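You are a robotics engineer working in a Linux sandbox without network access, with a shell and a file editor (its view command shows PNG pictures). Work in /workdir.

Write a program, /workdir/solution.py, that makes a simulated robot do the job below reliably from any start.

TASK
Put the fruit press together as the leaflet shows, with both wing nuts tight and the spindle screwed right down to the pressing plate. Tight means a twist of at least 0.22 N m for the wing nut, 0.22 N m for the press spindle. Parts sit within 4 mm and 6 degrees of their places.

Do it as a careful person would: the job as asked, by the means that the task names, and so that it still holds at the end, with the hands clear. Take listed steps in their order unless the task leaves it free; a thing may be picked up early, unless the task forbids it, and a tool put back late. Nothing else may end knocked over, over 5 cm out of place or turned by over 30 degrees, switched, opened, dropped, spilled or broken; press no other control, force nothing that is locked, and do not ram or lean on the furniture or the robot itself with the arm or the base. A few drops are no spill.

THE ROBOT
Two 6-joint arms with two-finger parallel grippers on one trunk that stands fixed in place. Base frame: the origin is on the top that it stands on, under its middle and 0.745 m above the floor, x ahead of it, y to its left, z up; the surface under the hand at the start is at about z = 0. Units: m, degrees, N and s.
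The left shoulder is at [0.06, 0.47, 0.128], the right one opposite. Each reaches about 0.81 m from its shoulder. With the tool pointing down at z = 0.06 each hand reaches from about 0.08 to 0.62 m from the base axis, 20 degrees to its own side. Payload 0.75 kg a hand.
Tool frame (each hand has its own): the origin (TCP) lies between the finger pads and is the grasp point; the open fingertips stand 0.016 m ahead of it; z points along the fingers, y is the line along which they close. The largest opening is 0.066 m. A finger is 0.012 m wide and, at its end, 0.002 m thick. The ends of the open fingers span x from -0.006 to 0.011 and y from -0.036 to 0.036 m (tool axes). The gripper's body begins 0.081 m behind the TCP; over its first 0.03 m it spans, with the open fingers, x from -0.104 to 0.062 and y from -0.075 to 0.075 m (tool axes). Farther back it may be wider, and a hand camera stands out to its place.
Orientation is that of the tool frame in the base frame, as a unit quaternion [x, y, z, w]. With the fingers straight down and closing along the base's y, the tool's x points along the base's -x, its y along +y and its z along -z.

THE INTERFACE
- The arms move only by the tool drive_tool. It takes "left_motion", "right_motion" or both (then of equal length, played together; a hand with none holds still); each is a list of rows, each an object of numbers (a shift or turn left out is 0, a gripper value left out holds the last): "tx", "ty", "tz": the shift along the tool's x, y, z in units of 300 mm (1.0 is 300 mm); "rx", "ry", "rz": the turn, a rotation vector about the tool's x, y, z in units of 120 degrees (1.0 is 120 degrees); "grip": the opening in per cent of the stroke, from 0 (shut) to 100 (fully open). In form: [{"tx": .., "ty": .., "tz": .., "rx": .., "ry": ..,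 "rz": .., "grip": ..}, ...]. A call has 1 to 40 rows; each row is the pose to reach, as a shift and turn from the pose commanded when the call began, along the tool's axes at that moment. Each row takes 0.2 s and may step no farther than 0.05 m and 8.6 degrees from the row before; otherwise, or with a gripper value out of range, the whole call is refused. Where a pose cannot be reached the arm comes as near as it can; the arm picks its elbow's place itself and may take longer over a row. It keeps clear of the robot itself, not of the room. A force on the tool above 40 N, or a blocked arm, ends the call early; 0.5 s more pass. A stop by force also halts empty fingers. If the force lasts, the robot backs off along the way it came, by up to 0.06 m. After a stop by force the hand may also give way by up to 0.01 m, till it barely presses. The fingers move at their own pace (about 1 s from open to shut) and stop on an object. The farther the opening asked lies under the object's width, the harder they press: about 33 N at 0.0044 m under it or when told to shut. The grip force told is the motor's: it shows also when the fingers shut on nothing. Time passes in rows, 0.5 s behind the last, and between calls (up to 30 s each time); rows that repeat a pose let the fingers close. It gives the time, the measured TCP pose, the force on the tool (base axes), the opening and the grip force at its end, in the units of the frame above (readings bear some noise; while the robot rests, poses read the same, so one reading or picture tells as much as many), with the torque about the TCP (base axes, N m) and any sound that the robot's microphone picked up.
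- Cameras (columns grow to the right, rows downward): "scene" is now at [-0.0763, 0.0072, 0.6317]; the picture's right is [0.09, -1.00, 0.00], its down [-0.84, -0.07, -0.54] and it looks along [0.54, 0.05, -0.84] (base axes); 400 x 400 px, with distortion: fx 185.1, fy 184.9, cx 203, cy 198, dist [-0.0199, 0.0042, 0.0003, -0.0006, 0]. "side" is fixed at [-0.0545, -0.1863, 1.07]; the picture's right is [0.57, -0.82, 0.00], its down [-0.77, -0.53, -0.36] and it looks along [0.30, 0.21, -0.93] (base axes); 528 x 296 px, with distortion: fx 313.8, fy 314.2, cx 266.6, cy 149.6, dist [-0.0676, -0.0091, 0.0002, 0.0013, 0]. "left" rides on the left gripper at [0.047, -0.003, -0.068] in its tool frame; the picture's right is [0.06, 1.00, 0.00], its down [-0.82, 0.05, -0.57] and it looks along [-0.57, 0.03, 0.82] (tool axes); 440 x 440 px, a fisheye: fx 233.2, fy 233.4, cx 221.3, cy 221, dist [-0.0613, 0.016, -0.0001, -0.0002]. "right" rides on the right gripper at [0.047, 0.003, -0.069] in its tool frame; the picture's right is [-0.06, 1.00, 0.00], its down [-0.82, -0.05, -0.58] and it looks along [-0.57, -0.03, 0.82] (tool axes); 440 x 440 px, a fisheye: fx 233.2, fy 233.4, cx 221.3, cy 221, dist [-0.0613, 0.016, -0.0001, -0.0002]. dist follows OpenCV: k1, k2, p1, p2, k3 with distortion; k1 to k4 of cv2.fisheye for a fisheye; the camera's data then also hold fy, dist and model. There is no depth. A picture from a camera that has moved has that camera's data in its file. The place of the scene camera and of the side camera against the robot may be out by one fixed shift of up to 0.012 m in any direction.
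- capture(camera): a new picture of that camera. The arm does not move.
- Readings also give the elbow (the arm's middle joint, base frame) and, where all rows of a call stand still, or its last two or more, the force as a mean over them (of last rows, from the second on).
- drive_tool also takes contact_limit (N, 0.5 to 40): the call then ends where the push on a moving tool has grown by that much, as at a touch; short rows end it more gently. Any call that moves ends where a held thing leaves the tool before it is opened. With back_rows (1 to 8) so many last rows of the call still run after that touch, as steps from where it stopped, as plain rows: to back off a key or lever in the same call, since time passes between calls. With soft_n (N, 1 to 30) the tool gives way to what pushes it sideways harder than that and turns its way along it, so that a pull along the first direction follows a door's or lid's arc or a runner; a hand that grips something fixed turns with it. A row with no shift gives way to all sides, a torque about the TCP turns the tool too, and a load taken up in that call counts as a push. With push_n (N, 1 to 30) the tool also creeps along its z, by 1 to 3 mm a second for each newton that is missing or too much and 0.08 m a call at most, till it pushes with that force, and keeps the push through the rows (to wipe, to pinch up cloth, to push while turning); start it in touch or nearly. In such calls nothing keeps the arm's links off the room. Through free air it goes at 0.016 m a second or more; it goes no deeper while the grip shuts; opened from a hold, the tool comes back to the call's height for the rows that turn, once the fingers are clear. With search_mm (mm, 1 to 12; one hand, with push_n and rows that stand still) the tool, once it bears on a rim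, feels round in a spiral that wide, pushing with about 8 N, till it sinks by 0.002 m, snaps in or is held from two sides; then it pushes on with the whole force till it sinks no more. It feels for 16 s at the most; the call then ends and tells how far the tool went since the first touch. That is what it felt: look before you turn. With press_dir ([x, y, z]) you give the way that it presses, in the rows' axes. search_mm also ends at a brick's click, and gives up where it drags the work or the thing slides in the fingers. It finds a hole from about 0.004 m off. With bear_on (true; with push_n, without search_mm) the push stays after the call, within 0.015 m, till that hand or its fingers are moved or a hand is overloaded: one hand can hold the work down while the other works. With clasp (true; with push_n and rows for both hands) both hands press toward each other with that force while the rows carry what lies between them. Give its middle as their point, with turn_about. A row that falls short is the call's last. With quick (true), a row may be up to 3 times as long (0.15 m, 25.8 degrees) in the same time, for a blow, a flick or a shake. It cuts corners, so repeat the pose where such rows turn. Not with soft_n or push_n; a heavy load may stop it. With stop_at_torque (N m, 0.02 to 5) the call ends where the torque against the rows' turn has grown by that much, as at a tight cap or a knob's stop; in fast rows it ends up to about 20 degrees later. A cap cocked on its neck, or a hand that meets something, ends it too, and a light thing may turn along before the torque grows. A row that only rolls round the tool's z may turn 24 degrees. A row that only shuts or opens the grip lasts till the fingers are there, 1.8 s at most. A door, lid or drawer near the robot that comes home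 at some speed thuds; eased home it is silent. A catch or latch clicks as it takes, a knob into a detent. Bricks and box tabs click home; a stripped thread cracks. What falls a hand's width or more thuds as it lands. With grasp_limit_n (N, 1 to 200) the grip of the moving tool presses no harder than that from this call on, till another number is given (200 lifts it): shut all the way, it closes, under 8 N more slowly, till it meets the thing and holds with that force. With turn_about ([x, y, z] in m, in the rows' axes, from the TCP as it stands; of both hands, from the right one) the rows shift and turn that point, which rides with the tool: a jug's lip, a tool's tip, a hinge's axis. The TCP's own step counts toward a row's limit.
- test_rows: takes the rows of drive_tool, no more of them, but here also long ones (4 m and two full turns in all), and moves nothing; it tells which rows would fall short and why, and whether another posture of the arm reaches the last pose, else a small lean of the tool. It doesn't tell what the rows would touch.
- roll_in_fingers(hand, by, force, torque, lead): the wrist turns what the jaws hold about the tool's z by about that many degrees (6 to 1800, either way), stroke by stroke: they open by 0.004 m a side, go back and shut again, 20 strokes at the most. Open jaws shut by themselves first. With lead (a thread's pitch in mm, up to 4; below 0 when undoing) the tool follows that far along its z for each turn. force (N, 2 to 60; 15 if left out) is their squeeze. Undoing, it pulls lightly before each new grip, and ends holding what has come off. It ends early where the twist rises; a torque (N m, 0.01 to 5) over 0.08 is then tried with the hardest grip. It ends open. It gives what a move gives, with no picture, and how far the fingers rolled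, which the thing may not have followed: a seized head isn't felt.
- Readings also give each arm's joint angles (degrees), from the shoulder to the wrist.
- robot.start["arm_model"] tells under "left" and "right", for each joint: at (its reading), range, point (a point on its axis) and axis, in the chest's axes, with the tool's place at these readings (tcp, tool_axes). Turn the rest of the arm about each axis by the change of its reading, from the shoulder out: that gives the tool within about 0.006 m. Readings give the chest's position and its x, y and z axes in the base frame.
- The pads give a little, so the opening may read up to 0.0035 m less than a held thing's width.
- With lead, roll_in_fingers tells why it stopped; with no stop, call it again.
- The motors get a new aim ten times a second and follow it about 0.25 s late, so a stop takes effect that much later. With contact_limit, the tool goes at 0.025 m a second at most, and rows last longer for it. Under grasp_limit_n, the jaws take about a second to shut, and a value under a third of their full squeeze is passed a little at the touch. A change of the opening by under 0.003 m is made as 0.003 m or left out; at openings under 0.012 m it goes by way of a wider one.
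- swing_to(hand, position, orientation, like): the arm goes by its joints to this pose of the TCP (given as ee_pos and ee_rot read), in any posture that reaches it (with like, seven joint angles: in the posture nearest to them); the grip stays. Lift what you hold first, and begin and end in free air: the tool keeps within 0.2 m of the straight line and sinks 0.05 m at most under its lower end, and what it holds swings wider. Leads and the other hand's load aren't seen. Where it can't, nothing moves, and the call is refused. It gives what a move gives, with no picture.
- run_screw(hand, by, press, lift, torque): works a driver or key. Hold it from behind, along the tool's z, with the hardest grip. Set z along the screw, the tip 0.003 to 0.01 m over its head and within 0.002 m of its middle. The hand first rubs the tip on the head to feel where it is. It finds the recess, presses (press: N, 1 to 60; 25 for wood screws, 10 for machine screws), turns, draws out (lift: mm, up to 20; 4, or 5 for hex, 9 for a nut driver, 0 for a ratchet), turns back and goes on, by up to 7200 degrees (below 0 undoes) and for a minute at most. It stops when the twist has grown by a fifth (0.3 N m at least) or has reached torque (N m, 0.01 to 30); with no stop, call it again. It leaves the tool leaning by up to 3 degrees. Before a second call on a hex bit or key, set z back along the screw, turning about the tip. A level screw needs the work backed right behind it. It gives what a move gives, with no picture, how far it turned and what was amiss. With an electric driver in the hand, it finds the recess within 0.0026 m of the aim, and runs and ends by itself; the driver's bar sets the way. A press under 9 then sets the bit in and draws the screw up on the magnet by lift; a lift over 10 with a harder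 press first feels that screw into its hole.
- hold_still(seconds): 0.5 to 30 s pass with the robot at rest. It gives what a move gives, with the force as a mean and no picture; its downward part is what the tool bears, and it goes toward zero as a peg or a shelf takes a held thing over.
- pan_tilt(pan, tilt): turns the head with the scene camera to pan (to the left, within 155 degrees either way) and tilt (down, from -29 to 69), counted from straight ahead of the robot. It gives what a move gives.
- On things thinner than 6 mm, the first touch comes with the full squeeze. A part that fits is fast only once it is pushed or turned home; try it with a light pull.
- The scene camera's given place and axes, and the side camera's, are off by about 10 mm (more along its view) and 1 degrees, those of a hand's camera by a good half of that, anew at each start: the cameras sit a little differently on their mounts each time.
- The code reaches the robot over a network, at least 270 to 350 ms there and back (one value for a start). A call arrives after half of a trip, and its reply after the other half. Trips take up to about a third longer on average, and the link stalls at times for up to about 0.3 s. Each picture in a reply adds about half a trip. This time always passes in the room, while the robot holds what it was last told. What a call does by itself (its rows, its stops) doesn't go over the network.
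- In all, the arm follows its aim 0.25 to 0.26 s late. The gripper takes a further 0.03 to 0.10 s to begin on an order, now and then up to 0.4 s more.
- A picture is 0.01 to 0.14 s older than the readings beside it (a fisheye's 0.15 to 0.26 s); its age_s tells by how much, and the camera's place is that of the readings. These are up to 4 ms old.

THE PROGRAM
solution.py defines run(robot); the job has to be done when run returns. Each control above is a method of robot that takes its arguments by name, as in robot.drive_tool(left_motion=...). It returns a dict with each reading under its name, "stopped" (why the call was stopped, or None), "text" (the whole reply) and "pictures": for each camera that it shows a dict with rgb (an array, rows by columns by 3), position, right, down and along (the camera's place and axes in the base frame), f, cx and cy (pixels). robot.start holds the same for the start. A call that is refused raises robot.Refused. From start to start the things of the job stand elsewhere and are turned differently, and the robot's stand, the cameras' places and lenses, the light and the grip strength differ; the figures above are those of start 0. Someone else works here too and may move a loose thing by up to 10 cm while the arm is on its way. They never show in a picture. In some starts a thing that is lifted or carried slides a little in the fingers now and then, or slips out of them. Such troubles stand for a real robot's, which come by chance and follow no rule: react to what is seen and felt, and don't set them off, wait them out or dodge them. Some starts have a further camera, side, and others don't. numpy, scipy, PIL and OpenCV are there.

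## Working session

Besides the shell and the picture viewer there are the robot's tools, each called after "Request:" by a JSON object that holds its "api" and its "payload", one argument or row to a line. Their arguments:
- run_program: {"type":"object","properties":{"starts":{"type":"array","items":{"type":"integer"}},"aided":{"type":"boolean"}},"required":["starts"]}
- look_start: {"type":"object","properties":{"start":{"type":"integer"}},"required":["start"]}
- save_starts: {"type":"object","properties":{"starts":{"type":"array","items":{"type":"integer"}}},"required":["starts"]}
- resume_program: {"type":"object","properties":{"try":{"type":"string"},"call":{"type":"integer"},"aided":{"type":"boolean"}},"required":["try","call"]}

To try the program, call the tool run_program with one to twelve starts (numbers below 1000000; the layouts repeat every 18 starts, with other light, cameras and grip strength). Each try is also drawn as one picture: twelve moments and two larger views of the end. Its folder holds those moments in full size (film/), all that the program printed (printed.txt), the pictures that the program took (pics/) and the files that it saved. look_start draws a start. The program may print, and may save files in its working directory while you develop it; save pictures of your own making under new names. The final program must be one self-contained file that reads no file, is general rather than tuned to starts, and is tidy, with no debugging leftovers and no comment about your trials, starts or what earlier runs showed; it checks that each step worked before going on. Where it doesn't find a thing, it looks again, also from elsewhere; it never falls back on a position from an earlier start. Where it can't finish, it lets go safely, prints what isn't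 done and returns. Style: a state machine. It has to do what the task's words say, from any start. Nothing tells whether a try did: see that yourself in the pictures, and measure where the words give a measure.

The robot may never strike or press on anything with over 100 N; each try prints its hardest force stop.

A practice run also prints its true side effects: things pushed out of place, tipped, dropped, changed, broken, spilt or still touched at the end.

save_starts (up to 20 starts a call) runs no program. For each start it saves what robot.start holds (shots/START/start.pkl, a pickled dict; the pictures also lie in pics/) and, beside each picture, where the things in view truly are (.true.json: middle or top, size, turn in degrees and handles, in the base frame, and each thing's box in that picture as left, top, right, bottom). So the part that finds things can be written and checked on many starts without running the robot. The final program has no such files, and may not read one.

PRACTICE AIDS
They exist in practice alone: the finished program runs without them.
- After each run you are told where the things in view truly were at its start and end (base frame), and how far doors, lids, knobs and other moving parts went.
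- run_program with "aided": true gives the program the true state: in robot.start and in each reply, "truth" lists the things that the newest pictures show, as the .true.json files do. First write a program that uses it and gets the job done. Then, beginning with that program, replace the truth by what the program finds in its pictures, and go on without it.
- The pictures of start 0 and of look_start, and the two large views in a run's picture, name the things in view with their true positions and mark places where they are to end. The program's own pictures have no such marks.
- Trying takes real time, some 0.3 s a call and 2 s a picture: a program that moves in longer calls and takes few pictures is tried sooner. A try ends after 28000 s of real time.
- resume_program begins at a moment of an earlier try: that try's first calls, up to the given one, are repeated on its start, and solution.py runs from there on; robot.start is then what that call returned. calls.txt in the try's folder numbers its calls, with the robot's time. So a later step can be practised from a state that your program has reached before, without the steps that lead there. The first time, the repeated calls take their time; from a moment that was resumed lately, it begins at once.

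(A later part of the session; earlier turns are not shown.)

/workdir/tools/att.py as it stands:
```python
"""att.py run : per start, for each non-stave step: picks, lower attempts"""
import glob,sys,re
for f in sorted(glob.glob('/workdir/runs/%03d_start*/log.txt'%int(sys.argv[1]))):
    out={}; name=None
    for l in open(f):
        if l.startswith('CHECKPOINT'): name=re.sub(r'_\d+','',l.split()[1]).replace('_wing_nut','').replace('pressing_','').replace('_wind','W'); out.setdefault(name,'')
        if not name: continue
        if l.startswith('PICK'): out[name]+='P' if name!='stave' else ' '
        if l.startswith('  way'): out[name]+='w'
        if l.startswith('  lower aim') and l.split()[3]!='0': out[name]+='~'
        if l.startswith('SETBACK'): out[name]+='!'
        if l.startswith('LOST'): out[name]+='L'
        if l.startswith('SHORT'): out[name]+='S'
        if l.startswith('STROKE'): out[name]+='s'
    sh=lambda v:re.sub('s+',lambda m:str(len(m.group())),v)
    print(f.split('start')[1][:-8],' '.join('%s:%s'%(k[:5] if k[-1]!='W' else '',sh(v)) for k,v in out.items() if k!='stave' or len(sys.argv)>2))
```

Request:
{"api": "run_program", "payload": {
  "starts": [48,49,50,51,52,53,54,55,56,57,58,59],
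  "aided": true
}}

```text
start 48: the program ran to its end; ended at 1645 s after 764 calls; force stops 0; side effects: none; picture: runs/020_start48/film.png
truly, at the start (base frame, m): press stave middle [0.215, 0.354, 0.06], turned -76.0 degrees; press stave middle [0.225, 0.315, 0.06], turned -76.0 degrees; press stave middle [0.235, 0.277, 0.06], turned -76.0 degrees; press stave middle [0.245, 0.238, 0.06], turned -76.0 degrees; press stave middle [0.255, 0.199, 0.06], turned -76.0 degrees; press stave middle [0.265, 0.16, 0.06], turned -76.0 degrees; press stave middle [0.224, -0.254, 0.06], turned -94.0 degrees; press stave middle [0.222, -0.294, 0.06], turned -94.0 degrees; press stave middle [0.219, -0.334, 0.06], turned -94.0 degrees; press stave middle [0.216, -0.374, 0.06], turned -94.0 degrees; press stave middle [0.214, -0.413, 0.06], turned -94.0 degrees; press stave middle [0.211, -0.453, 0.06], turned -94.0 degrees; press hoop middle [0.425, 0.168, 0.007], turned -100.0 degrees; pressing plate middle [0.536, 0.336, 0.056], turned -111.0 degrees; press beam middle [0.308, -0.356, 0.006], turned -98.0 degrees; wing nut middle [0.49, -0.21, 0.009], turned 15.0 degrees
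truly, at the end (base frame, m): press stave middle [0.38, -0.051, 0.074], turned 90.0 degrees; press stave middle [0.373, -0.021, 0.074], turned 120.0 degrees; press stave middle [0.351, 0.002, 0.074], turned 150.0 degrees; press stave middle [0.321, 0.01, 0.074], turned 0.0 degrees; press stave middle [0.29, 0.002, 0.074], turned 30.0 degrees; press stave middle [0.268, -0.02, 0.074], turned -120.0 degrees; press stave middle [0.372, -0.081, 0.074], turned -120.0 degrees; press stave middle [0.35, -0.103, 0.074], turned 30.0 degrees; press stave middle [0.289, -0.103, 0.074], turned 150.0 degrees; press stave middle [0.267, -0.08, 0.074], turned 119.0 degrees; press stave middle [0.259, -0.05, 0.074], turned 89.0 degrees; press stave middle [0.32, -0.111, 0.074], turned 180.0 degrees; press hoop middle [0.32, -0.052, 0.117], turned -146.0 degrees; pressing plate middle [0.319, -0.051, 0.082], turned -82.0 degrees; press beam middle [0.32, -0.05, 0.156], turned 90.0 degrees; wing nut middle [0.321, 0.054, 0.174], turned -146.0 degrees

start 49: the program ran to its end; ended at 1522 s after 757 calls; force stops 0; side effects: none; picture: runs/020_start49/film.png
truly, at the start (base frame, m): press stave middle [0.247, 0.436, 0.06], turned -98.0 degrees; press stave middle [0.242, 0.397, 0.06], turned -98.0 degrees; press stave middle [0.237, 0.357, 0.06], turned -98.0 degrees; press stave middle [0.232, 0.317, 0.06], turned -98.0 degrees; press stave middle [0.226, 0.278, 0.06], turned -98.0 degrees; press stave middle [0.221, 0.238, 0.06], turned -98.0 degrees; press stave middle [0.218, -0.153, 0.06], turned -109.0 degrees; press stave middle [0.205, -0.191, 0.06], turned -109.0 degrees; press stave middle [0.192, -0.229, 0.06], turned -109.0 degrees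; press stave middle [0.179, -0.267, 0.06], turned -109.0 degrees; press stave middle [0.166, -0.304, 0.06], turned -109.0 degrees; press stave middle [0.153, -0.342, 0.06], turned -109.0 degrees; press hoop middle [0.4, 0.269, 0.007], turned 175.0 degrees; pressing plate middle [0.427, 0.448, 0.056], turned -95.0 degrees; press beam middle [0.514, 0.007, 0.006], turned 79.0 degrees; wing nut middle [0.375, -0.163, 0.009], turned -161.0 degrees
truly, at the end (base frame, m): press stave middle [0.381, 0.05, 0.074], turned 90.0 degrees; press stave middle [0.372, 0.08, 0.074], turned 120.0 degrees; press stave middle [0.351, 0.102, 0.074], turned 150.0 degrees; press stave middle [0.32, 0.11, 0.074], turned 180.0 degrees; press stave middle [0.29, 0.102, 0.074], turned -150.0 degrees; press stave middle [0.267, 0.08, 0.074], turned -121.0 degrees; press stave middle [0.32, -0.011, 0.074], turned 180.0 degrees; press stave middle [0.29, -0.002, 0.074], turned -30.0 degrees; press stave middle [0.267, 0.02, 0.074], turned -60.0 degrees; press stave middle [0.259, 0.05, 0.074], turned -90.0 degrees; press stave middle [0.35, -0.002, 0.074], turned -150.0 degrees; press stave middle [0.372, 0.019, 0.074], turned -120.0 degrees; press hoop middle [0.321, 0.049, 0.117], turned -22.0 degrees; pressing plate middle [0.32, 0.05, 0.082], turned -95.0 degrees; press beam middle [0.32, 0.051, 0.156], turned 90.0 degrees; wing nut middle [0.32, -0.055, 0.174], turned -161.0 degrees

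start 50: the program ran to its end; ended at 1599 s after 783 calls; force stops 0; side effects: none; picture: runs/020_start50/film.png
truly, at the start (base frame, m): press stave middle [0.268, 0.432, 0.06], turned -113.0 degrees; press stave middle [0.253, 0.395, 0.06], turned -113.0 degrees; press stave middle [0.237, 0.358, 0.06], turned -113.0 degrees; press stave middle [0.222, 0.322, 0.06], turned -113.0 degrees; press stave middle [0.207, 0.285, 0.06], turned -113.0 degrees; press stave middle [0.191, 0.248, 0.06], turned -113.0 degrees; press stave middle [0.233, -0.123, 0.06], turned -96.0 degrees; press stave middle [0.229, -0.163, 0.06], turned -96.0 degrees; press stave middle [0.224, -0.203, 0.06], turned -96.0 degrees; press stave middle [0.22, -0.243, 0.06], turned -96.0 degrees; press stave middle [0.216, -0.282, 0.06], turned -96.0 degrees; press stave middle [0.212, -0.322, 0.06], turned -96.0 degrees; press hoop middle [0.428, 0.279, 0.007], turned -92.0 degrees; pressing plate middle [0.515, 0.441, 0.056], turned 17.0 degrees; press beam middle [0.32, -0.241, 0.006], turned -95.0 degrees; wing nut middle [0.45, -0.05, 0.009], turned 138.0 degrees
truly, at the end (base frame, m): press stave middle [0.38, 0.05, 0.074], turned 89.0 degrees; press stave middle [0.373, 0.08, 0.074], turned 119.0 degrees; press stave middle [0.35, 0.102, 0.074], turned 150.0 degrees; press stave middle [0.321, 0.111, 0.074], turned 179.0 degrees; press stave middle [0.29, 0.103, 0.074], turned -151.0 degrees; press stave middle [0.268, 0.081, 0.074], turned -120.0 degrees; press stave middle [0.372, 0.019, 0.074], turned -120.0 degrees; press stave middle [0.349, -0.003, 0.074], turned -150.0 degrees; press stave middle [0.319, -0.01, 0.074], turned 179.0 degrees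; press stave middle [0.289, -0.002, 0.074], turned -30.0 degrees; press stave middle [0.267, 0.021, 0.074], turned -60.0 degrees; press stave middle [0.26, 0.051, 0.074], turned -90.0 degrees; press hoop middle [0.319, 0.049, 0.117], turned 159.0 degrees; pressing plate middle [0.319, 0.05, 0.082], turned 21.0 degrees; press beam middle [0.319, 0.05, 0.156], turned -91.0 degrees; wing nut middle [0.319, -0.055, 0.174], turned -146.0 degrees

start 51: the program ran to its end; ended at 1673 s after 819 calls; force stops 0; side effects: none; picture: runs/020_start51/film.png
truly, at the start (base frame, m): press stave middle [0.281, 0.401, 0.06], turned -86.0 degrees; press stave middle [0.284, 0.361, 0.06], turned -86.0 degrees; press stave middle [0.287, 0.321, 0.06], turned -86.0 degrees; press stave middle [0.29, 0.281, 0.06], turned -86.0 degrees; press stave middle [0.293, 0.241, 0.06], turned -86.0 degrees; press stave middle [0.296, 0.202, 0.06], turned -86.0 degrees; press stave middle [0.244, -0.169, 0.06], turned -86.0 degrees; press stave middle [0.246, -0.209, 0.06], turned -86.0 degrees; press stave middle [0.249, -0.249, 0.06], turned -86.0 degrees; press stave middle [0.252, -0.289, 0.06], turned -86.0 degrees; press stave middle [0.254, -0.328, 0.06], turned -86.0 degrees; press stave middle [0.257, -0.368, 0.06], turned -86.0 degrees; press hoop middle [0.422, 0.231, 0.007], turned -96.0 degrees; pressing plate middle [0.518, 0.399, 0.056], turned 89.0 degrees; press beam middle [0.333, -0.313, 0.006], turned 90.0 degrees; wing nut middle [0.506, -0.113, 0.012], turned -99.0 degrees
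truly, at the end (base frame, m): press stave middle [0.381, 0.0, 0.074], turned 90.0 degrees; press stave middle [0.373, 0.031, 0.074], turned 120.0 degrees; press stave middle [0.35, 0.053, 0.074], turned 150.0 degrees; press stave middle [0.321, 0.061, 0.074], turned -179.0 degrees; press stave middle [0.29, 0.053, 0.074], turned -150.0 degrees; press stave middle [0.268, 0.031, 0.074], turned -120.0 degrees; press stave middle [0.373, -0.03, 0.074], turned -120.0 degrees; press stave middle [0.35, -0.052, 0.074], turned 30.0 degrees; press stave middle [0.32, -0.06, 0.074], turned 0.0 degrees; press stave middle [0.29, -0.052, 0.074], turned -31.0 degrees; press stave middle [0.268, -0.03, 0.074], turned -60.0 degrees; press stave middle [0.259, 0.001, 0.074], turned -90.0 degrees; press hoop middle [0.321, -0.001, 0.117], turned 97.0 degrees; pressing plate middle [0.32, 0.001, 0.082], turned 88.0 degrees; press beam middle [0.32, 0.001, 0.156], turned 90.0 degrees; wing nut middle [0.32, 0.105, 0.174], turned -70.0 degrees

start 52: the program ran to its end; ended at 1617 s after 779 calls; force stops 0; side effects: none; picture: runs/020_start52/film.png
truly, at the start (base frame, m): press stave middle [0.227, 0.419, 0.06], turned -85.0 degrees; press stave middle [0.23, 0.379, 0.06], turned -85.0 degrees; press stave middle [0.234, 0.339, 0.06], turned -85.0 degrees; press stave middle [0.237, 0.299, 0.06], turned -85.0 degrees; press stave middle [0.24, 0.259, 0.06], turned -85.0 degrees; press stave middle [0.243, 0.22, 0.06], turned -85.0 degrees; press stave middle [0.086, -0.125, 0.06], turned -74.0 degrees; press stave middle [0.097, -0.164, 0.06], turned -74.0 degrees; press stave middle [0.108, -0.202, 0.06], turned -74.0 degrees; press stave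 middle [0.119, -0.24, 0.06], turned -74.0 degrees; press stave middle [0.13, -0.279, 0.06], turned -74.0 degrees; press stave middle [0.14, -0.317, 0.06], turned -74.0 degrees; press hoop middle [0.378, 0.287, 0.007], turned -90.0 degrees; pressing plate middle [0.038, 0.115, 0.056], turned -3.0 degrees; press beam middle [0.437, 0.041, 0.006], turned -103.0 degrees; wing nut middle [0.321, -0.141, 0.009], turned -70.0 degrees
truly, at the end (base frame, m): press stave middle [0.332, 0.048, 0.074], turned 89.0 degrees; press stave middle [0.324, 0.078, 0.074], turned 119.0 degrees; press stave middle [0.303, 0.101, 0.074], turned 148.0 degrees; press stave middle [0.242, 0.102, 0.074], turned -152.0 degrees; press stave middle [0.272, 0.11, 0.074], turned -1.0 degrees; press stave middle [0.219, 0.08, 0.074], turned 59.0 degrees; press stave middle [0.323, 0.018, 0.074], turned -121.0 degrees; press stave middle [0.27, -0.011, 0.074], turned 179.0 degrees; press stave middle [0.3, -0.004, 0.074], turned -151.0 degrees; press stave middle [0.239, -0.003, 0.074], turned -31.0 degrees; press stave middle [0.218, 0.02, 0.074], turned 119.0 degrees; press stave middle [0.211, 0.051, 0.074], turned 89.0 degrees; press hoop middle [0.272, 0.049, 0.117], turned 167.0 degrees; pressing plate middle [0.271, 0.048, 0.082], turned -5.0 degrees; press beam middle [0.271, 0.049, 0.156], turned -92.0 degrees; wing nut middle [0.274, 0.154, 0.174], turned 105.0 degrees

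start 53: the program ran to its end; ended at 1573 s after 781 calls; force stops 0; side effects: none; picture: runs/020_start53/film.png
truly, at the start (base frame, m): press stave middle [0.169, 0.349, 0.06], turned -83.0 degrees; press stave middle [0.174, 0.309, 0.06], turned -83.0 degrees; press stave middle [0.179, 0.269, 0.06], turned -83.0 degrees; press stave middle [0.184, 0.23, 0.06], turned -83.0 degrees; press stave middle [0.19, 0.19, 0.06], turned -83.0 degrees; press stave middle [0.195, 0.15, 0.06], turned -83.0 degrees; press stave middle [0.18, -0.27, 0.06], turned -68.0 degrees; press stave middle [0.195, -0.307, 0.06], turned -68.0 degrees; press stave middle [0.21, -0.344, 0.06], turned -68.0 degrees; press stave middle [0.225, -0.381, 0.06], turned -68.0 degrees; press stave middle [0.241, -0.418, 0.06], turned -68.0 degrees; press stave middle [0.256, -0.455, 0.06], turned -68.0 degrees; press hoop middle [0.39, 0.179, 0.007], turned -20.0 degrees; pressing plate middle [0.342, 0.359, 0.056], turned 54.0 degrees; press beam middle [0.356, -0.376, 0.006], turned -98.0 degrees; wing nut middle [0.538, -0.172, 0.009], turned 14.0 degrees
truly, at the end (base frame, m): press stave middle [0.38, -0.052, 0.074], turned 90.0 degrees; press stave middle [0.373, -0.021, 0.074], turned 120.0 degrees; press stave middle [0.35, 0.001, 0.074], turned -30.0 degrees; press stave middle [0.29, 0.001, 0.074], turned 30.0 degrees; press stave middle [0.32, 0.01, 0.074], turned 0.0 degrees; press stave middle [0.267, -0.02, 0.074], turned -121.0 degrees; press stave middle [0.372, -0.082, 0.074], turned -120.0 degrees; press stave middle [0.35, -0.104, 0.074], turned -150.0 degrees; press stave middle [0.319, -0.111, 0.074], turned 0.0 degrees; press stave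 middle [0.289, -0.103, 0.074], turned -30.0 degrees; press stave middle [0.267, -0.08, 0.074], turned -60.0 degrees; press stave middle [0.259, -0.051, 0.074], turned -90.0 degrees; press hoop middle [0.32, -0.051, 0.117], turned 85.0 degrees; pressing plate middle [0.32, -0.05, 0.082], turned 84.0 degrees; press beam middle [0.319, -0.05, 0.156], turned -90.0 degrees; wing nut middle [0.319, -0.156, 0.174], turned 50.0 degrees

start 54: the program ran to its end; ended at 1648 s after 788 calls; force stops 0; side effects: none; picture: runs/020_start54/film.png
truly, at the start (base frame, m): press stave middle [0.261, 0.44, 0.06], turned -116.0 degrees; press stave middle [0.244, 0.404, 0.06], turned -116.0 degrees; press stave middle [0.226, 0.368, 0.06], turned -116.0 degrees; press stave middle [0.209, 0.332, 0.06], turned -116.0 degrees; press stave middle [0.191, 0.296, 0.06], turned -116.0 degrees; press stave middle [0.173, 0.26, 0.06], turned -116.0 degrees; press stave middle [0.23, -0.162, 0.06], turned -90.0 degrees; press stave middle [0.23, -0.202, 0.06], turned -90.0 degrees; press stave middle [0.23, -0.242, 0.06], turned -90.0 degrees; press stave middle [0.23, -0.282, 0.06], turned -90.0 degrees; press stave middle [0.23, -0.322, 0.06], turned -90.0 degrees; press stave middle [0.23, -0.362, 0.06], turned -90.0 degrees; press hoop middle [0.461, 0.261, 0.007], turned -92.0 degrees; pressing plate middle [0.414, 0.414, 0.056], turned -102.0 degrees; press beam middle [0.36, -0.215, 0.006], turned -95.0 degrees; wing nut middle [0.528, -0.016, 0.009], turned -164.0 degrees
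truly, at the end (base frame, m): press stave middle [0.38, 0.05, 0.074], turned 90.0 degrees; press stave middle [0.372, 0.081, 0.074], turned 120.0 degrees; press stave middle [0.35, 0.102, 0.074], turned 150.0 degrees; press stave middle [0.32, 0.111, 0.074], turned -180.0 degrees; press stave middle [0.289, 0.102, 0.074], turned -150.0 degrees; press stave middle [0.268, 0.08, 0.074], turned -120.0 degrees; press stave middle [0.372, 0.02, 0.074], turned -120.0 degrees; press stave middle [0.35, -0.002, 0.074], turned -150.0 degrees; press stave middle [0.32, -0.011, 0.074], turned 180.0 degrees; press stave middle [0.29, -0.002, 0.074], turned -30.0 degrees; press stave middle [0.268, 0.02, 0.074], turned -60.0 degrees; press stave middle [0.259, 0.05, 0.074], turned -90.0 degrees; press hoop middle [0.319, 0.05, 0.117], turned -49.0 degrees; pressing plate middle [0.32, 0.049, 0.082], turned -102.0 degrees; press beam middle [0.32, 0.051, 0.156], turned -90.0 degrees; wing nut middle [0.32, -0.055, 0.173], turned -42.0 degrees

start 55: the program ran to its end; ended at 1566 s after 775 calls; force stops 0; side effects: none; picture: runs/020_start55/film.png
truly, at the start (base frame, m): press stave middle [0.298, 0.454, 0.06], turned -97.0 degrees; press stave middle [0.293, 0.415, 0.06], turned -97.0 degrees; press stave middle [0.288, 0.375, 0.06], turned -97.0 degrees; press stave middle [0.282, 0.335, 0.06], turned -97.0 degrees; press stave middle [0.277, 0.296, 0.06], turned -97.0 degrees; press stave middle [0.272, 0.256, 0.06], turned -97.0 degrees; press stave middle [0.142, -0.149, 0.06], turned -68.0 degrees; press stave middle [0.157, -0.187, 0.06], turned -68.0 degrees; press stave middle [0.172, -0.224, 0.06], turned -68.0 degrees; press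 stave middle [0.187, -0.261, 0.06], turned -68.0 degrees; press stave middle [0.202, -0.298, 0.06], turned -68.0 degrees; press stave middle [0.217, -0.335, 0.06], turned -68.0 degrees; press hoop middle [0.438, 0.276, 0.007], turned -101.0 degrees; pressing plate middle [0.481, 0.441, 0.056], turned -12.0 degrees; press beam middle [0.3, -0.256, 0.006], turned -82.0 degrees; wing nut middle [0.411, -0.155, 0.009], turned 154.0 degrees
truly, at the end (base frame, m): press stave middle [0.38, 0.049, 0.074], turned 90.0 degrees; press stave middle [0.373, 0.079, 0.074], turned 120.0 degrees; press stave middle [0.351, 0.102, 0.074], turned 150.0 degrees; press stave middle [0.321, 0.11, 0.074], turned 180.0 degrees; press stave middle [0.291, 0.102, 0.074], turned -150.0 degrees; press stave middle [0.268, 0.08, 0.074], turned -120.0 degrees; press stave middle [0.32, -0.011, 0.074], turned 0.0 degrees; press stave middle [0.372, 0.019, 0.074], turned 60.0 degrees; press stave middle [0.35, -0.003, 0.074], turned 30.0 degrees; press stave middle [0.29, -0.002, 0.074], turned -30.0 degrees; press stave middle [0.268, 0.02, 0.074], turned -60.0 degrees; press stave middle [0.26, 0.05, 0.074], turned -90.0 degrees; press hoop middle [0.318, 0.05, 0.117], turned 153.0 degrees; pressing plate middle [0.321, 0.049, 0.082], turned 40.0 degrees; press beam middle [0.321, 0.05, 0.156], turned -90.0 degrees; wing nut middle [0.321, 0.155, 0.173], turned 71.0 degrees

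start 56: the program ran to its end; ended at 1744 s after 819 calls; force stops 0; side effects: none; picture: runs/020_start56/film.png
truly, at the start (base frame, m): press stave middle [0.09, 0.277, 0.06], turned -82.0 degrees; press stave middle [0.096, 0.237, 0.06], turned -82.0 degrees; press stave middle [0.101, 0.198, 0.06], turned -82.0 degrees; press stave middle [0.107, 0.158, 0.06], turned -82.0 degrees; press stave middle [0.113, 0.118, 0.06], turned -82.0 degrees; press stave middle [0.119, 0.079, 0.06], turned -82.0 degrees; press stave middle [0.228, -0.278, 0.06], turned -97.0 degrees; press stave middle [0.223, -0.318, 0.06], turned -97.0 degrees; press stave middle [0.218, -0.358, 0.06], turned -97.0 degrees; press stave middle [0.213, -0.397, 0.06], turned -97.0 degrees; press stave middle [0.208, -0.437, 0.06], turned -97.0 degrees; press stave middle [0.203, -0.477, 0.06], turned -97.0 degrees; press hoop middle [0.304, 0.112, 0.007], turned -90.0 degrees; pressing plate middle [0.316, 0.301, 0.056], turned -94.0 degrees; press beam middle [0.294, -0.379, 0.006], turned -91.0 degrees; wing nut middle [0.437, -0.221, 0.009], turned 27.0 degrees
truly, at the end (base frame, m): press stave middle [0.218, -0.07, 0.074], turned -120.0 degrees; press stave middle [0.301, -0.047, 0.074], turned -30.0 degrees; press stave middle [0.24, -0.048, 0.074], turned -151.0 degrees; press stave middle [0.27, -0.04, 0.074], turned 0.0 degrees; press stave middle [0.331, -0.1, 0.074], turned -90.0 degrees; press stave middle [0.322, -0.07, 0.074], turned 120.0 degrees; press stave middle [0.3, -0.152, 0.074], turned 30.0 degrees; press stave middle [0.27, -0.16, 0.074], turned 180.0 degrees; press stave middle [0.24, -0.152, 0.074], turned 150.0 degrees; press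 stave middle [0.217, -0.13, 0.074], turned 120.0 degrees; press stave middle [0.209, -0.1, 0.074], turned 90.0 degrees; press stave middle [0.322, -0.131, 0.074], turned 60.0 degrees; press hoop middle [0.27, -0.099, 0.117], turned 104.0 degrees; pressing plate middle [0.271, -0.1, 0.082], turned -64.0 degrees; press beam middle [0.271, -0.099, 0.156], turned 90.0 degrees; wing nut middle [0.27, 0.005, 0.173], turned -133.0 degrees

start 57: the program ran to its end; ended at 1499 s after 858 calls; force stops 0; side effects: none; picture: runs/020_start57/film.png
truly, at the start (base frame, m): press stave middle [0.283, 0.412, 0.06], turned -111.0 degrees; press stave middle [0.268, 0.375, 0.06], turned -111.0 degrees; press stave middle [0.254, 0.337, 0.06], turned -111.0 degrees; press stave middle [0.239, 0.3, 0.06], turned -111.0 degrees; press stave middle [0.225, 0.263, 0.06], turned -111.0 degrees; press stave middle [0.21, 0.225, 0.06], turned -111.0 degrees; press stave middle [0.212, -0.143, 0.06], turned -106.0 degrees; press stave middle [0.201, -0.182, 0.06], turned -106.0 degrees; press stave middle [0.19, -0.22, 0.06], turned -106.0 degrees; press stave middle [0.179, -0.259, 0.06], turned -106.0 degrees; press stave middle [0.168, -0.297, 0.06], turned -106.0 degrees; press stave middle [0.157, -0.335, 0.06], turned -106.0 degrees; press hoop middle [0.437, 0.285, 0.007], turned -82.0 degrees; pressing plate middle [0.51, 0.445, 0.056], turned 104.0 degrees; press beam middle [0.325, -0.351, 0.006], turned 89.0 degrees; wing nut middle [0.547, 0.045, 0.009], turned 54.0 degrees
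truly, at the end (base frame, m): press stave middle [0.381, 0.05, 0.074], turned 90.0 degrees; press stave middle [0.372, 0.081, 0.074], turned 120.0 degrees; press stave middle [0.35, 0.103, 0.074], turned 150.0 degrees; press stave middle [0.32, 0.111, 0.074], turned -180.0 degrees; press stave middle [0.29, 0.102, 0.074], turned -150.0 degrees; press stave middle [0.268, 0.08, 0.074], turned -120.0 degrees; press stave middle [0.32, -0.01, 0.074], turned 0.0 degrees; press stave middle [0.29, -0.002, 0.074], turned -31.0 degrees; press stave middle [0.268, 0.019, 0.074], turned -60.0 degrees; press stave middle [0.259, 0.05, 0.074], turned -90.0 degrees; press stave middle [0.35, -0.003, 0.074], turned -150.0 degrees; press stave middle [0.372, 0.02, 0.074], turned -120.0 degrees; press hoop middle [0.321, 0.049, 0.117], turned -36.0 degrees; pressing plate middle [0.319, 0.05, 0.082], turned 104.0 degrees; press beam middle [0.321, 0.051, 0.156], turned 90.0 degrees; wing nut middle [0.547, 0.045, 0.009], turned 54.0 degrees
Stopped: cannot find the nut. Not done: hoop, pressing plate, beam, left wing nut, right wing nut, spindle.

start 58: the program ran to its end; ended at 1581 s after 804 calls; force stops 0; side effects: none; picture: runs/020_start58/film.png
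truly, at the start (base frame, m): press stave middle [0.233, 0.352, 0.06], turned -88.0 degrees; press stave middle [0.235, 0.312, 0.06], turned -88.0 degrees; press stave middle [0.236, 0.272, 0.06], turned -88.0 degrees; press stave middle [0.238, 0.232, 0.06], turned -88.0 degrees; press stave middle [0.239, 0.192, 0.06], turned -88.0 degrees; press stave middle [0.241, 0.152, 0.06], turned -88.0 degrees; press stave middle [0.204, -0.267, 0.06], turned -66.0 degrees; press stave middle [0.221, -0.303, 0.06], turned -66.0 degrees; press stave middle [0.237, -0.34, 0.06], turned -66.0 degrees; press stave middle [0.254, -0.376, 0.06], turned -66.0 degrees; press stave middle [0.27, -0.412, 0.06], turned -66.0 degrees; press stave middle [0.287, -0.449, 0.06], turned -66.0 degrees; press hoop middle [0.462, 0.18, 0.007], turned 99.0 degrees; pressing plate middle [0.506, 0.358, 0.056], turned -14.0 degrees; press beam middle [0.367, -0.43, 0.006], turned -86.0 degrees; wing nut middle [0.466, -0.161, 0.009], turned 107.0 degrees
truly, at the end (base frame, m): press stave middle [0.38, -0.051, 0.074], turned 90.0 degrees; press stave middle [0.373, -0.021, 0.074], turned 119.0 degrees; press stave middle [0.35, 0.002, 0.074], turned 150.0 degrees; press stave middle [0.29, 0.002, 0.074], turned -150.0 degrees; press stave middle [0.268, -0.02, 0.074], turned 59.0 degrees; press stave middle [0.321, 0.01, 0.074], turned 180.0 degrees; press stave middle [0.372, -0.082, 0.074], turned -121.0 degrees; press stave middle [0.35, -0.103, 0.074], turned -150.0 degrees; press stave middle [0.32, -0.111, 0.074], turned 0.0 degrees; press stave middle [0.29, -0.103, 0.074], turned -31.0 degrees; press stave middle [0.267, -0.08, 0.074], turned -60.0 degrees; press stave middle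 [0.259, -0.05, 0.074], turned -90.0 degrees; press hoop middle [0.32, -0.051, 0.117], turned 144.0 degrees; pressing plate middle [0.319, -0.051, 0.082], turned 17.0 degrees; press beam middle [0.32, -0.05, 0.156], turned 90.0 degrees; wing nut middle [0.321, 0.054, 0.174], turned -148.0 degrees

start 59: the program ran to its end; ended at 1622 s after 790 calls; force stops 0; side effects: none; picture: runs/020_start59/film.png
truly, at the start (base frame, m): press stave middle [0.152, 0.296, 0.06], turned -59.0 degrees; press stave middle [0.173, 0.261, 0.06], turned -59.0 degrees; press stave middle [0.193, 0.227, 0.06], turned -59.0 degrees; press stave middle [0.214, 0.192, 0.06], turned -59.0 degrees; press stave middle [0.234, 0.158, 0.06], turned -59.0 degrees; press stave middle [0.255, 0.124, 0.06], turned -59.0 degrees; press stave middle [0.189, -0.282, 0.06], turned -59.0 degrees; press stave middle [0.209, -0.316, 0.06], turned -59.0 degrees; press stave middle [0.23, -0.35, 0.06], turned -59.0 degrees; press stave middle [0.25, -0.385, 0.06], turned -59.0 degrees; press stave middle [0.271, -0.419, 0.06], turned -59.0 degrees; press stave middle [0.291, -0.453, 0.06], turned -59.0 degrees; press hoop middle [0.467, 0.178, 0.007], turned -96.0 degrees; pressing plate middle [0.44, 0.345, 0.056], turned -72.0 degrees; press beam middle [0.374, -0.333, 0.006], turned -93.0 degrees; wing nut middle [0.441, -0.228, 0.009], turned 47.0 degrees
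truly, at the end (base frame, m): press stave middle [0.267, -0.02, 0.074], turned -120.0 degrees; press stave middle [0.372, -0.019, 0.074], turned -60.0 degrees; press stave middle [0.38, -0.05, 0.074], turned -90.0 degrees; press stave middle [0.35, 0.002, 0.074], turned -30.0 degrees; press stave middle [0.32, 0.01, 0.074], turned 1.0 degrees; press stave middle [0.289, 0.002, 0.074], turned 30.0 degrees; press stave middle [0.372, -0.08, 0.074], turned -120.0 degrees; press stave middle [0.35, -0.102, 0.074], turned 30.0 degrees; press stave middle [0.32, -0.111, 0.074], turned 0.0 degrees; press stave middle [0.289, -0.102, 0.074], turned -30.0 degrees; press stave middle [0.267, -0.08, 0.074], turned -60.0 degrees; press stave middle [0.259, -0.05, 0.074], turned -90.0 degrees; press hoop middle [0.32, -0.052, 0.117], turned 7.0 degrees; pressing plate middle [0.319, -0.051, 0.082], turned -42.0 degrees; press beam middle [0.32, -0.049, 0.156], turned -90.0 degrees; wing nut middle [0.32, 0.055, 0.174], turned -146.0 degrees
```

```bash
cd /workdir; python tools/att.py 020 | head -120
```

```text
48 hoop:Pw plate:Pw beam:Pw left:Pw~ :14 right:Pw :14 spind:Pw~~ :14
49 hoop:Pw plate:Pw beam:Pw left:Pw :14 right:Pw :14 spind:Pw~ :14
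50 hoop:Pw plate:P!LPw beam:Pw left:Pw~ :14 right:P!w :14 spind:Pw~~w~~ :14
51 hoop:Pw plate:Pw beam:Pw~~w~~ left:Pw :14 right:Pw :14 spind:Pw~ :17!2
52 hoop:Pw plate:Pw beam:Pw left:Pw :14 right:P!P!Pw :14 spind:Pw :13
53 hoop:Pw plate:Pw beam:Pw left:Pw~ :14 right:Pw :14 spind:Pw~ :14
54 hoop:Pw plate:Pw beam:Pw left:Pw~ :14 right:Pw~ :14 spind:Pw :14
55 hoop:Pw plate:P!LPw~~w~~w beam:Pw left:Pw :14 right:Pw :14 spind:Pw :13
56 hoop:Pw plate:Pw beam:Pw left:Pw~ :14 right:Pw :14 spind:PwPw~~w~~w~~w~~w~~w~~w~~w~~ :14
57 hoop:Pw plate:Pw beam:Pw~ left:P!Pw!L :!!!!!!!!
58 hoop:Pw plate:Pw beam:Pw left:Pw~ :14 right:Pw~ :14 spind:Pw~ :15
59 hoop:Pw plate:Pw beam:Pw left:Pw~ :14 right:Pw :14 spind:Pw~~w~~w~~w :14
```

```bash
cd /workdir; cat src/k_job.py
```

```text
# ----------------------------------------------------------------------- job

NEEDED = ('rack', 'rack', 'hoop', 'plate', 'beam', 'nut', 'nut', 'spindle')
PATIENCE = 8  # setbacks in one step before the job is given up


class Step:
    """One part of the leaflet: which kind goes into which seat of which holder."""

    def __init__(self, name, kind, holder, place, rim, count):
        self.name, self.kind, self.holder, self.rim = name, kind, holder, rim * MM
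        self.places = [place @ S for S in turns(count)]
        self.thing, self.checked, self.tight, self.setbacks = None, False, False, 0

    @property
    def done(self):
        return self.checked and (self.tight or not PARTS[self.kind].thread)


def leaflet():
    """The steps in the leaflet's order: the left staves, the right ones, hoop, plate, beam, wing nuts and spindle."""
    at = lambda x, z, yaw=0: placed(x * MM, 0, yaw, z * MM)
    steps = [Step('stave %d' % (k + 1), 'stave', 'base', turn(Z, 30 * k) @ at(SOCKET_RING, SOCKET_FLOOR, 90), SOCKET_TOP - SOCKET_FLOOR, 2)
             for k in range(12)]
    steps += [Step('hoop', 'hoop', 'base', at(0, HOOP_SEAT, 15), 11, 12), Step('pressing plate', 'plate', 'base', at(0, PLATE_FLOOR), 99, 12),
              Step('beam', 'beam', 'base', at(0, POST_TOP, 90), STUD_TOP - POST_TOP, 2)]
    steps += [Step(name, 'nut', 'base', turn(Z, yaw) @ at(POST, STUD_TOP - 3.4), 4, 24) for name, yaw in (('left wing nut', 90), ('right wing nut', -90))]
    return steps + [Step('spindle', 'spindle', 'beam', at(0, -0.7), BEAM_HEIGHT + 0.7, 24)]


def askew(T, aim):
    return gap(T, aim)[0] > 0.0035 or angle(T[:3, 2], aim[:3, 2]) > 5


class Job(Hands):
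    """The state machine. Each state is a method that returns the next one."""

    def __init__(self, robot):
        super().__init__(robot)
        self.steps = leaflet()
        self.step, self.calibrated = self.steps[0], False

    def run(self, state=None):
        state = state or self.choose
        while state:
            try:
                state = state()
            except (Setback, self.robot.Refused) as trouble:
                log('SETBACK', self.step.name, state.__name__, trouble)  # dev
                self.step.setbacks += 1
                self.trouble = trouble
                state = self.recover

    def choose(self):
        if not self.base:
            return self.survey
        if not self.calibrated:
            return self.calibrate
        self.step = next((step for step in self.steps if not step.done), None)
        if not self.step:
            return self.finish
        checkpoint(self, self.step)  # dev
        if self.missing():
            return self.find
        if any(arm.held for arm in self.arms):
            return self.place
        return self.pick if not self.step.thing else self.wind if self.step.checked else self.check

    def missing(self):
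        return [thing for thing in self.world.things if thing.shape and not thing.seen and (not thing.holder or thing.holder.seen)]

    def goals(self):
        holder = self.world.all(self.step.holder)[0]
        return [Seat(holder, place, self.step.rim) for place in self.step.places]

    def survey(self):
        """Learn how the hand cameras sit, clear the view, and get the lay of the table from the head's camera."""
        for arm in self.arms:
            arm.line(up(max(0.29 - arm.T[2, 3], MM)) @ shift(-0.1 * (arm.T[:3, 3] - arm.chain.shoulder) * [1, 1, 0]) @ arm.T, step=0.03, grip=OPEN)
            picture = self.robot.capture(camera=arm.hand)['pictures'][arm.hand]
            arm.mount = arm.finger_view = fit_mount(picture, MOUNTS[arm.hand], arm.opening)[0]
            self.park(arm)
        found = []
        for pan, tilt in ((0, 62), (0, 52), (12, 60), (-12, 60)):
            self.robot.pan_tilt(pan=pan, tilt=tilt)
            more = survey(View(self.robot.capture(camera='scene')['pictures']['scene']))
            found += [(kind, T) for kind, T, _ in more if all(kind != other or gap(T, U)[0] > 0.05 for other, U in found)]
            kinds = [kind for kind, _ in found]
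            if all(kinds.count(kind) >= SOUGHT[kind][0] for kind in ('base', 'rack', 'hoop', 'plate', 'beam', 'leaflet')):
                break
        if 'base' not in kinds:
            raise Setback('cannot find the base')
        for kind, T in found:
            log('SURVEY', kind, T[:2, 3] / MM, heading(T[:3, 0]))  # dev
            if len(self.world.all(kind)) < SOUGHT[kind][0]:
                self.world.add(kind, T)
        self.base = self.world.all('base')[0]
        for kind in NEEDED:
            if len(self.world.all(kind)) < NEEDED.count(kind):
                self.world.add(kind, (self.world.all('block') * (kind == 'spindle') + self.world.all(kind) + [self.base])[0].T)
        for rack in self.world.all('rack'):
            for place in SLOTS:
                self.world.add('stave', rack.T @ place).attach(rack)
        return self.calibrate

    def calibrate(self):
        """Look at the base from all round with each hand, and learn from that where the hands truly are."""
        sightings, base = [], self.base
        for arm in self.arms:
            angles = self.vantages(arm, base.T[:3, 3] + 0.04 * Z, 0.27, (0, 15, 30), 0.04)
            spread, chosen = angles * [2, 2, 2, 1, 1, 0.5], [norm(angles - arm.q, axis=1).argmin()]
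            while len(chosen) < 6 + min(self.step.setbacks, 3):
                chosen.append(norm(spread[:, None] - spread[chosen], axis=2).min(1).argmax())
            for q in sorted(angles[chosen], key=lambda q: q[5]):
                self.go(arm, arm.chain.tool(q))
                view = arm.look()
                T, score = gauge(view, base)
                keep_fit(view, 'base', T, T, score)  # dev
                log('gauge', arm.hand, q, score)  # dev
                if score > 0.45:
                    sightings.append((arm, arm.read, inv(view.T) @ T))
        if any(sum(seer is arm for seer, _, _ in sightings) < 4 for arm in self.arms):
            self.locate(base)
            raise Setback('cannot see the base well')
        T, share = calibrate(sightings, base.T)
        if share < 0.75:
            raise Setback('the views of the base disagree')
        correction = shift(T[:3, 3] - base.T[:3, 3])
        for thing in self.world.things:
            if thing.kind not in ('mast', 'shoulder'):
                thing.T = correction @ thing.T
        base.T, base.seen, self.calibrated = T, True, True
        return self.choose

    def find(self):
        """Look closely at the nearest of the things whose place is not known for sure."""
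        arm = min(self.arms, key=lambda arm: abs(arm.T[1, 3]))
        small = lambda thing: thing.kind in ('nut', 'spindle')
        thing = min(self.missing(), key=lambda thing: (small(thing), norm(thing.middle - arm.T[:3, 3])))
        if thing.holder:
            thing.T, thing.sure = self.verify(thing), True
        else:
            self.locate(thing)
        return self.choose

    def pick(self):
        loose = [thing for thing in self.world.all(self.step.kind) if all(thing is not step.thing for step in self.steps)]
        if len(loose) > 6:
            loose = sorted(loose, key=lambda thing: -thing.T[1, 3])[:-6]
        self.take(*self.planner.pick(loose, self.goals(), 3.0 * self.step.setbacks))
        return self.place

    def place(self):
        """Put the held thing into its seat, or down for a better hold."""
        arm = next(arm for arm in self.arms if arm.held)
        thing, goals = arm.held, self.goals() if arm.misses < 2 else []
        seat = self.planner.put(arm, goals)
        self.seat(arm, seat)
        if any(seat is goal for goal in goals):
            self.step.thing, self.step.tight, self.base.sure = thing, False, False
            return self.check(arm)
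        thing.T = self.verify(thing, arm)
        return self.choose

    def check(self, arm=None):
        """Look whether the step's part sits in its place; if not, it has to be taken anew."""
        thing, self.step.thing = self.step.thing, None
        aim, thing.T = thing.T, self.verify(thing, arm)
        log('PLACED', self.step.name, (thing.T[:3, 3] - aim[:3, 3]) / MM, 'tilt %.1f' % angle(thing.T[:3, 2], aim[:3, 2]), 'clock', max(a.reply['clock'] for a in self.arms))  # dev
        if askew(thing.T, aim):
            thing.T = self.verify(thing)
            log('  second look', (thing.T[:3, 3] - aim[:3, 3]) / MM, 'tilt %.1f' % angle(thing.T[:3, 2], aim[:3, 2]))  # dev
            if askew(thing.T, aim):
                raise Setback('the %s sits askew' % thing.kind)
        thing.T = placed(*aim[:2, 3], heading(thing.T[:3, 0]), thing.T[2, 3]) if PARTS[thing.kind].thread else aim
        self.step.thing, self.step.checked = thing, True
        return self.choose

    def wind(self):
        self.screw(self.step.thing)
        log('TIGHT', self.step.name, self.step.thing.T[:3, 3] / MM)  # dev
        self.step.tight = True
        return self.choose

    def recover(self):
        """Note what has left the fingers, and get them clear of whatever they are at."""
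        for arm in self.arms:
            if arm.held and arm.opening < arm.width - 0.004:
                self.lose(arm)
            with suppress(Setback, self.robot.Refused):
                if self.world.clearance(arm, arm.q, arm.opening, 0.02) < 0.015 or arm.held:
                    if not arm.held:
                        arm.grip(min(arm.opening + PLAY, OPEN))
                    arm.line(up(0.025) @ arm.T if arm.held else arm.T @ up(-STANDOFF))
        return self.choose if self.step.setbacks < PATIENCE else self.give_up

    def lose(self, arm):
        """The held thing has fallen: it has to be found, and the press looked over if it may have been hit."""
        thing, arm.held = arm.held, None
        thing.T = arm.T @ inv(arm.grasp)
        thing.T, thing.seen = placed(*thing.middle[:2]), False
        log('LOST', thing.kind, arm.T[:3, 3] / MM)  # dev
        if gap(thing.T, self.base.T)[0] < 0.25:
            self.base.seen = False
            for step in self.steps:
                step.checked &= step.kind == 'stave' or step.tight

    def give_up(self):
        for arm in self.arms:
            with suppress(Setback, self.robot.Refused):
                if arm.held:
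                    self.seat(arm, self.planner.put(arm, []))
        print('Stopped: %s. Not done: %s.' % (self.trouble, ', '.join(step.name for step in self.steps if not step.done)))
        return self.finish

    def finish(self):
        for arm in self.arms:
            with suppress(Setback, self.robot.Refused):
                self.park(arm)
        log('FINISH', [step.name for step in self.steps if not step.done], 'setbacks', sum(step.setbacks for step in self.steps), 'clock', max(arm.reply['clock'] for arm in self.arms))  # dev


def run(robot):
    Job(robot).run()
```

```bash
cd /workdir; for s in 48 49 50 51 52 53 54 55 56 57 58 59; do echo "== $s"; grep -E "SETBACK|LOST|STOP|SHORT|FINISH" runs/020_start$s/log.txt | cut -c1-170; done
```

```text
== 48
STOP stopped in row 3 (left hand): the torque grew by the amount asked; the commanded pose is now the measured one [322.74  53.45 185.58] 0.039 -0.2
STOP stopped in row 6 (right hand): the torque grew by the amount asked; the commanded pose is now the measured one [ 319.9  -158.38  184.09] 0.039 -0.16
STOP stopped in row 3 (right hand): the torque grew by the amount asked; the commanded pose is now the measured one [320.46 -52.77 197.43] 0.016 -0.24
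FINISH [] setbacks 0 clock 1644.7
== 49
STOP stopped in row 6 (left hand): the torque grew by the amount asked; the commanded pose is now the measured one [323.81 155.98 186.54] 0.039 -0.19
STOP stopped in row 6 (right hand): the torque grew by the amount asked; the commanded pose is now the measured one [322.15 -52.95 186.09] 0.039 -0.17
STOP stopped in row 2 (left hand): the torque grew by the amount asked; the commanded pose is now the measured one [322.91  51.43 197.88] 0.016 -0.32
FINISH [] setbacks 0 clock 1521.7
== 50
STOP stopped in row 6 (left hand): the held thing left the tool; the commanded pose is now the measured one [489.61 285.87 211.38] 0.0 -0.09
SETBACK pressing plate place the left arm was stopped
LOST plate [488.6  286.31 211.36]
STOP stopped in row 6 (left hand): the torque grew by the amount asked; the commanded pose is now the measured one [321.26 158.63 185.8 ] 0.039 -0.15
SETBACK right wing nut pick out of reach
STOP stopped in row 3 (right hand): the torque grew by the amount asked; the commanded pose is now the measured one [320.15 -52.08 186.16] 0.039 -0.16
STOP stopped in row 3 (left hand): the torque grew by the amount asked; the commanded pose is now the measured one [321.16  54.1  197.31] 0.016 -0.29
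FINISH [] setbacks 2 clock 1599.2
== 51
STOP stopped in row 7 (left hand): the torque grew by the amount asked; the commanded pose is now the measured one [314.91 105.66 184.74] 0.039 -0.22
STOP stopped in row 3 (right hand): the torque grew by the amount asked; the commanded pose is now the measured one [ 313.86 -104.47  186.48] 0.04 -0.16
STOP stopped in row 25 (right hand): the torque grew by the amount asked; the commanded pose is now the measured one [313.35   1.85 197.39] 0.016 -0.16
SETBACK spindle wind out of reach
STOP stopped in row 3 (left hand): the torque grew by the amount asked; the commanded pose is now the measured one [314.77   0.41 196.37] 0.016 -0.26
FINISH [] setbacks 1 clock 1672.3
== 52
STOP stopped in row 7 (left hand): the torque grew by the amount asked; the commanded pose is now the measured one [262.12 156.81 187.5 ] 0.04 -0.24
SETBACK right wing nut pick the nut is not where it was
SETBACK right wing nut pick the nut is not where it was
STOP stopped in row 6 (right hand): the torque grew by the amount asked; the commanded pose is now the measured one [262.25 -53.61 187.33] 0.04 -0.25
STOP stopped in row 6 (left hand): the torque grew by the amount asked; the commanded pose is now the measured one [264.42  51.58 197.87] 0.016 -0.21
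FINISH [] setbacks 2 clock 1616.3
== 53
STOP stopped in row 7 (left hand): the torque grew by the amount asked; the commanded pose is now the measured one [323.85  51.73 186.74] 0.039 -0.21
STOP stopped in row 3 (right hand): the torque grew by the amount asked; the commanded pose is now the measured one [ 323.75 -158.34  186.03] 0.039 -0.23
STOP stopped in row 5 (right hand): the torque grew by the amount asked; the commanded pose is now the measured one [321.65 -54.18 197.99] 0.016 -0.21
FINISH [] setbacks 0 clock 1573.2
== 54
STOP stopped in row 3 (left hand): the torque grew by the amount asked; the commanded pose is now the measured one [323.27 154.34 185.79] 0.039 -0.2
STOP stopped in row 5 (right hand): the torque grew by the amount asked; the commanded pose is now the measured one [323.77 -56.63 186.13] 0.04 -0.17
STOP stopped in row 4 (left hand): the torque grew by the amount asked; the commanded pose is now the measured one [322.87  49.96 198.29] 0.016 -0.16
FINISH [] setbacks 0 clock 1648.0
== 55
STOP stopped in row 1 (left hand): the held thing left the tool; the commanded pose is now the measured one [476.19 442.97 150.48] 0.0 -0.08
SETBACK pressing plate place the left arm was stopped
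LOST plate [475.38 442.67 150.48]
STOP stopped in row 7 (left hand): the torque grew by the amount asked; the commanded pose is now the measured one [318.27 157.99 185.01] 0.039 -0.23
STOP stopped in row 4 (right hand): the torque grew by the amount asked; the commanded pose is now the measured one [318.74 -52.2  185.81] 0.039 -0.19
STOP stopped in row 6 (left hand): the torque grew by the amount asked; the commanded pose is now the measured one [318.74  52.33 197.32] 0.016 -0.17
FINISH [] setbacks 1 clock 1565.4
== 56
STOP stopped in row 25 (left hand): the torque grew by the amount asked; the commanded pose is now the measured one [268.19   5.28 196.41] 0.041 -0.13
STOP stopped in row 6 (left hand): the torque grew by the amount asked; the commanded pose is now the measured one [268.86   4.95 185.91] 0.039 -0.2
STOP stopped in row 3 (right hand): the torque grew by the amount asked; the commanded pose is now the measured one [ 267.45 -204.57  185.7 ] 0.039 -0.2
STOP stopped in row 2 (right hand): the torque grew by the amount asked; the commanded pose is now the measured one [269.12 -98.51 197.99] 0.016 -0.28
FINISH [] setbacks 0 clock 1743.6
== 57
SETBACK left wing nut pick the nut is not where it was
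STOP stopped in row 3 (right hand): the held thing left the tool; the commanded pose is now the measured one [318.94 148.16 196.17] 0.001 -0.35
SETBACK left wing nut place the right arm was stopped
LOST nut [318.94 148.24 196.17]
SETBACK hoop find cannot find the nut
SETBACK hoop find cannot find the nut
SETBACK hoop find cannot find the nut
SETBACK hoop find cannot find the nut
SETBACK hoop find cannot find the nut
SETBACK hoop find cannot find the nut
SETBACK hoop find cannot find the nut
SETBACK hoop find cannot find the nut
FINISH ['hoop', 'pressing plate', 'beam', 'left wing nut', 'right wing nut', 'spindle'] setbacks 10 clock 1498.8
== 58
STOP stopped in row 3 (left hand): the torque grew by the amount asked; the commanded pose is now the measured one [316.83  52.47 185.95] 0.039 -0.26
STOP stopped in row 3 (right hand): the torque grew by the amount asked; the commanded pose is now the measured one [ 315.08 -157.89  186.54] 0.04 -0.25
STOP stopped in row 16 (right hand): the torque grew by the amount asked; the commanded pose is now the measured one [314.93 -53.14 196.84] 0.015 -0.1
STOP stopped in row 8 (right hand): the torque grew by the amount asked; the commanded pose is now the measured one [316.53 -52.12 198.97] 0.016 -0.2
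FINISH [] setbacks 0 clock 1581.3
== 59
STOP stopped in row 3 (left hand): the torque grew by the amount asked; the commanded pose is now the measured one [315.34  52.08 185.39] 0.039 -0.23
STOP stopped in row 3 (right hand): the torque grew by the amount asked; the commanded pose is now the measured one [ 314.98 -160.23  185.29] 0.039 -0.2
STOP stopped in row 15 (right hand): the torque grew by the amount asked; the commanded pose is now the measured one [315.54 -55.6  207.71] 0.017 -0.09
STOP stopped in row 19 (right hand): the torque grew by the amount asked; the commanded pose is now the measured one [314.52 -54.38 197.91] 0.016 -0.21
FINISH [] setbacks 0 clock 1622.1
```

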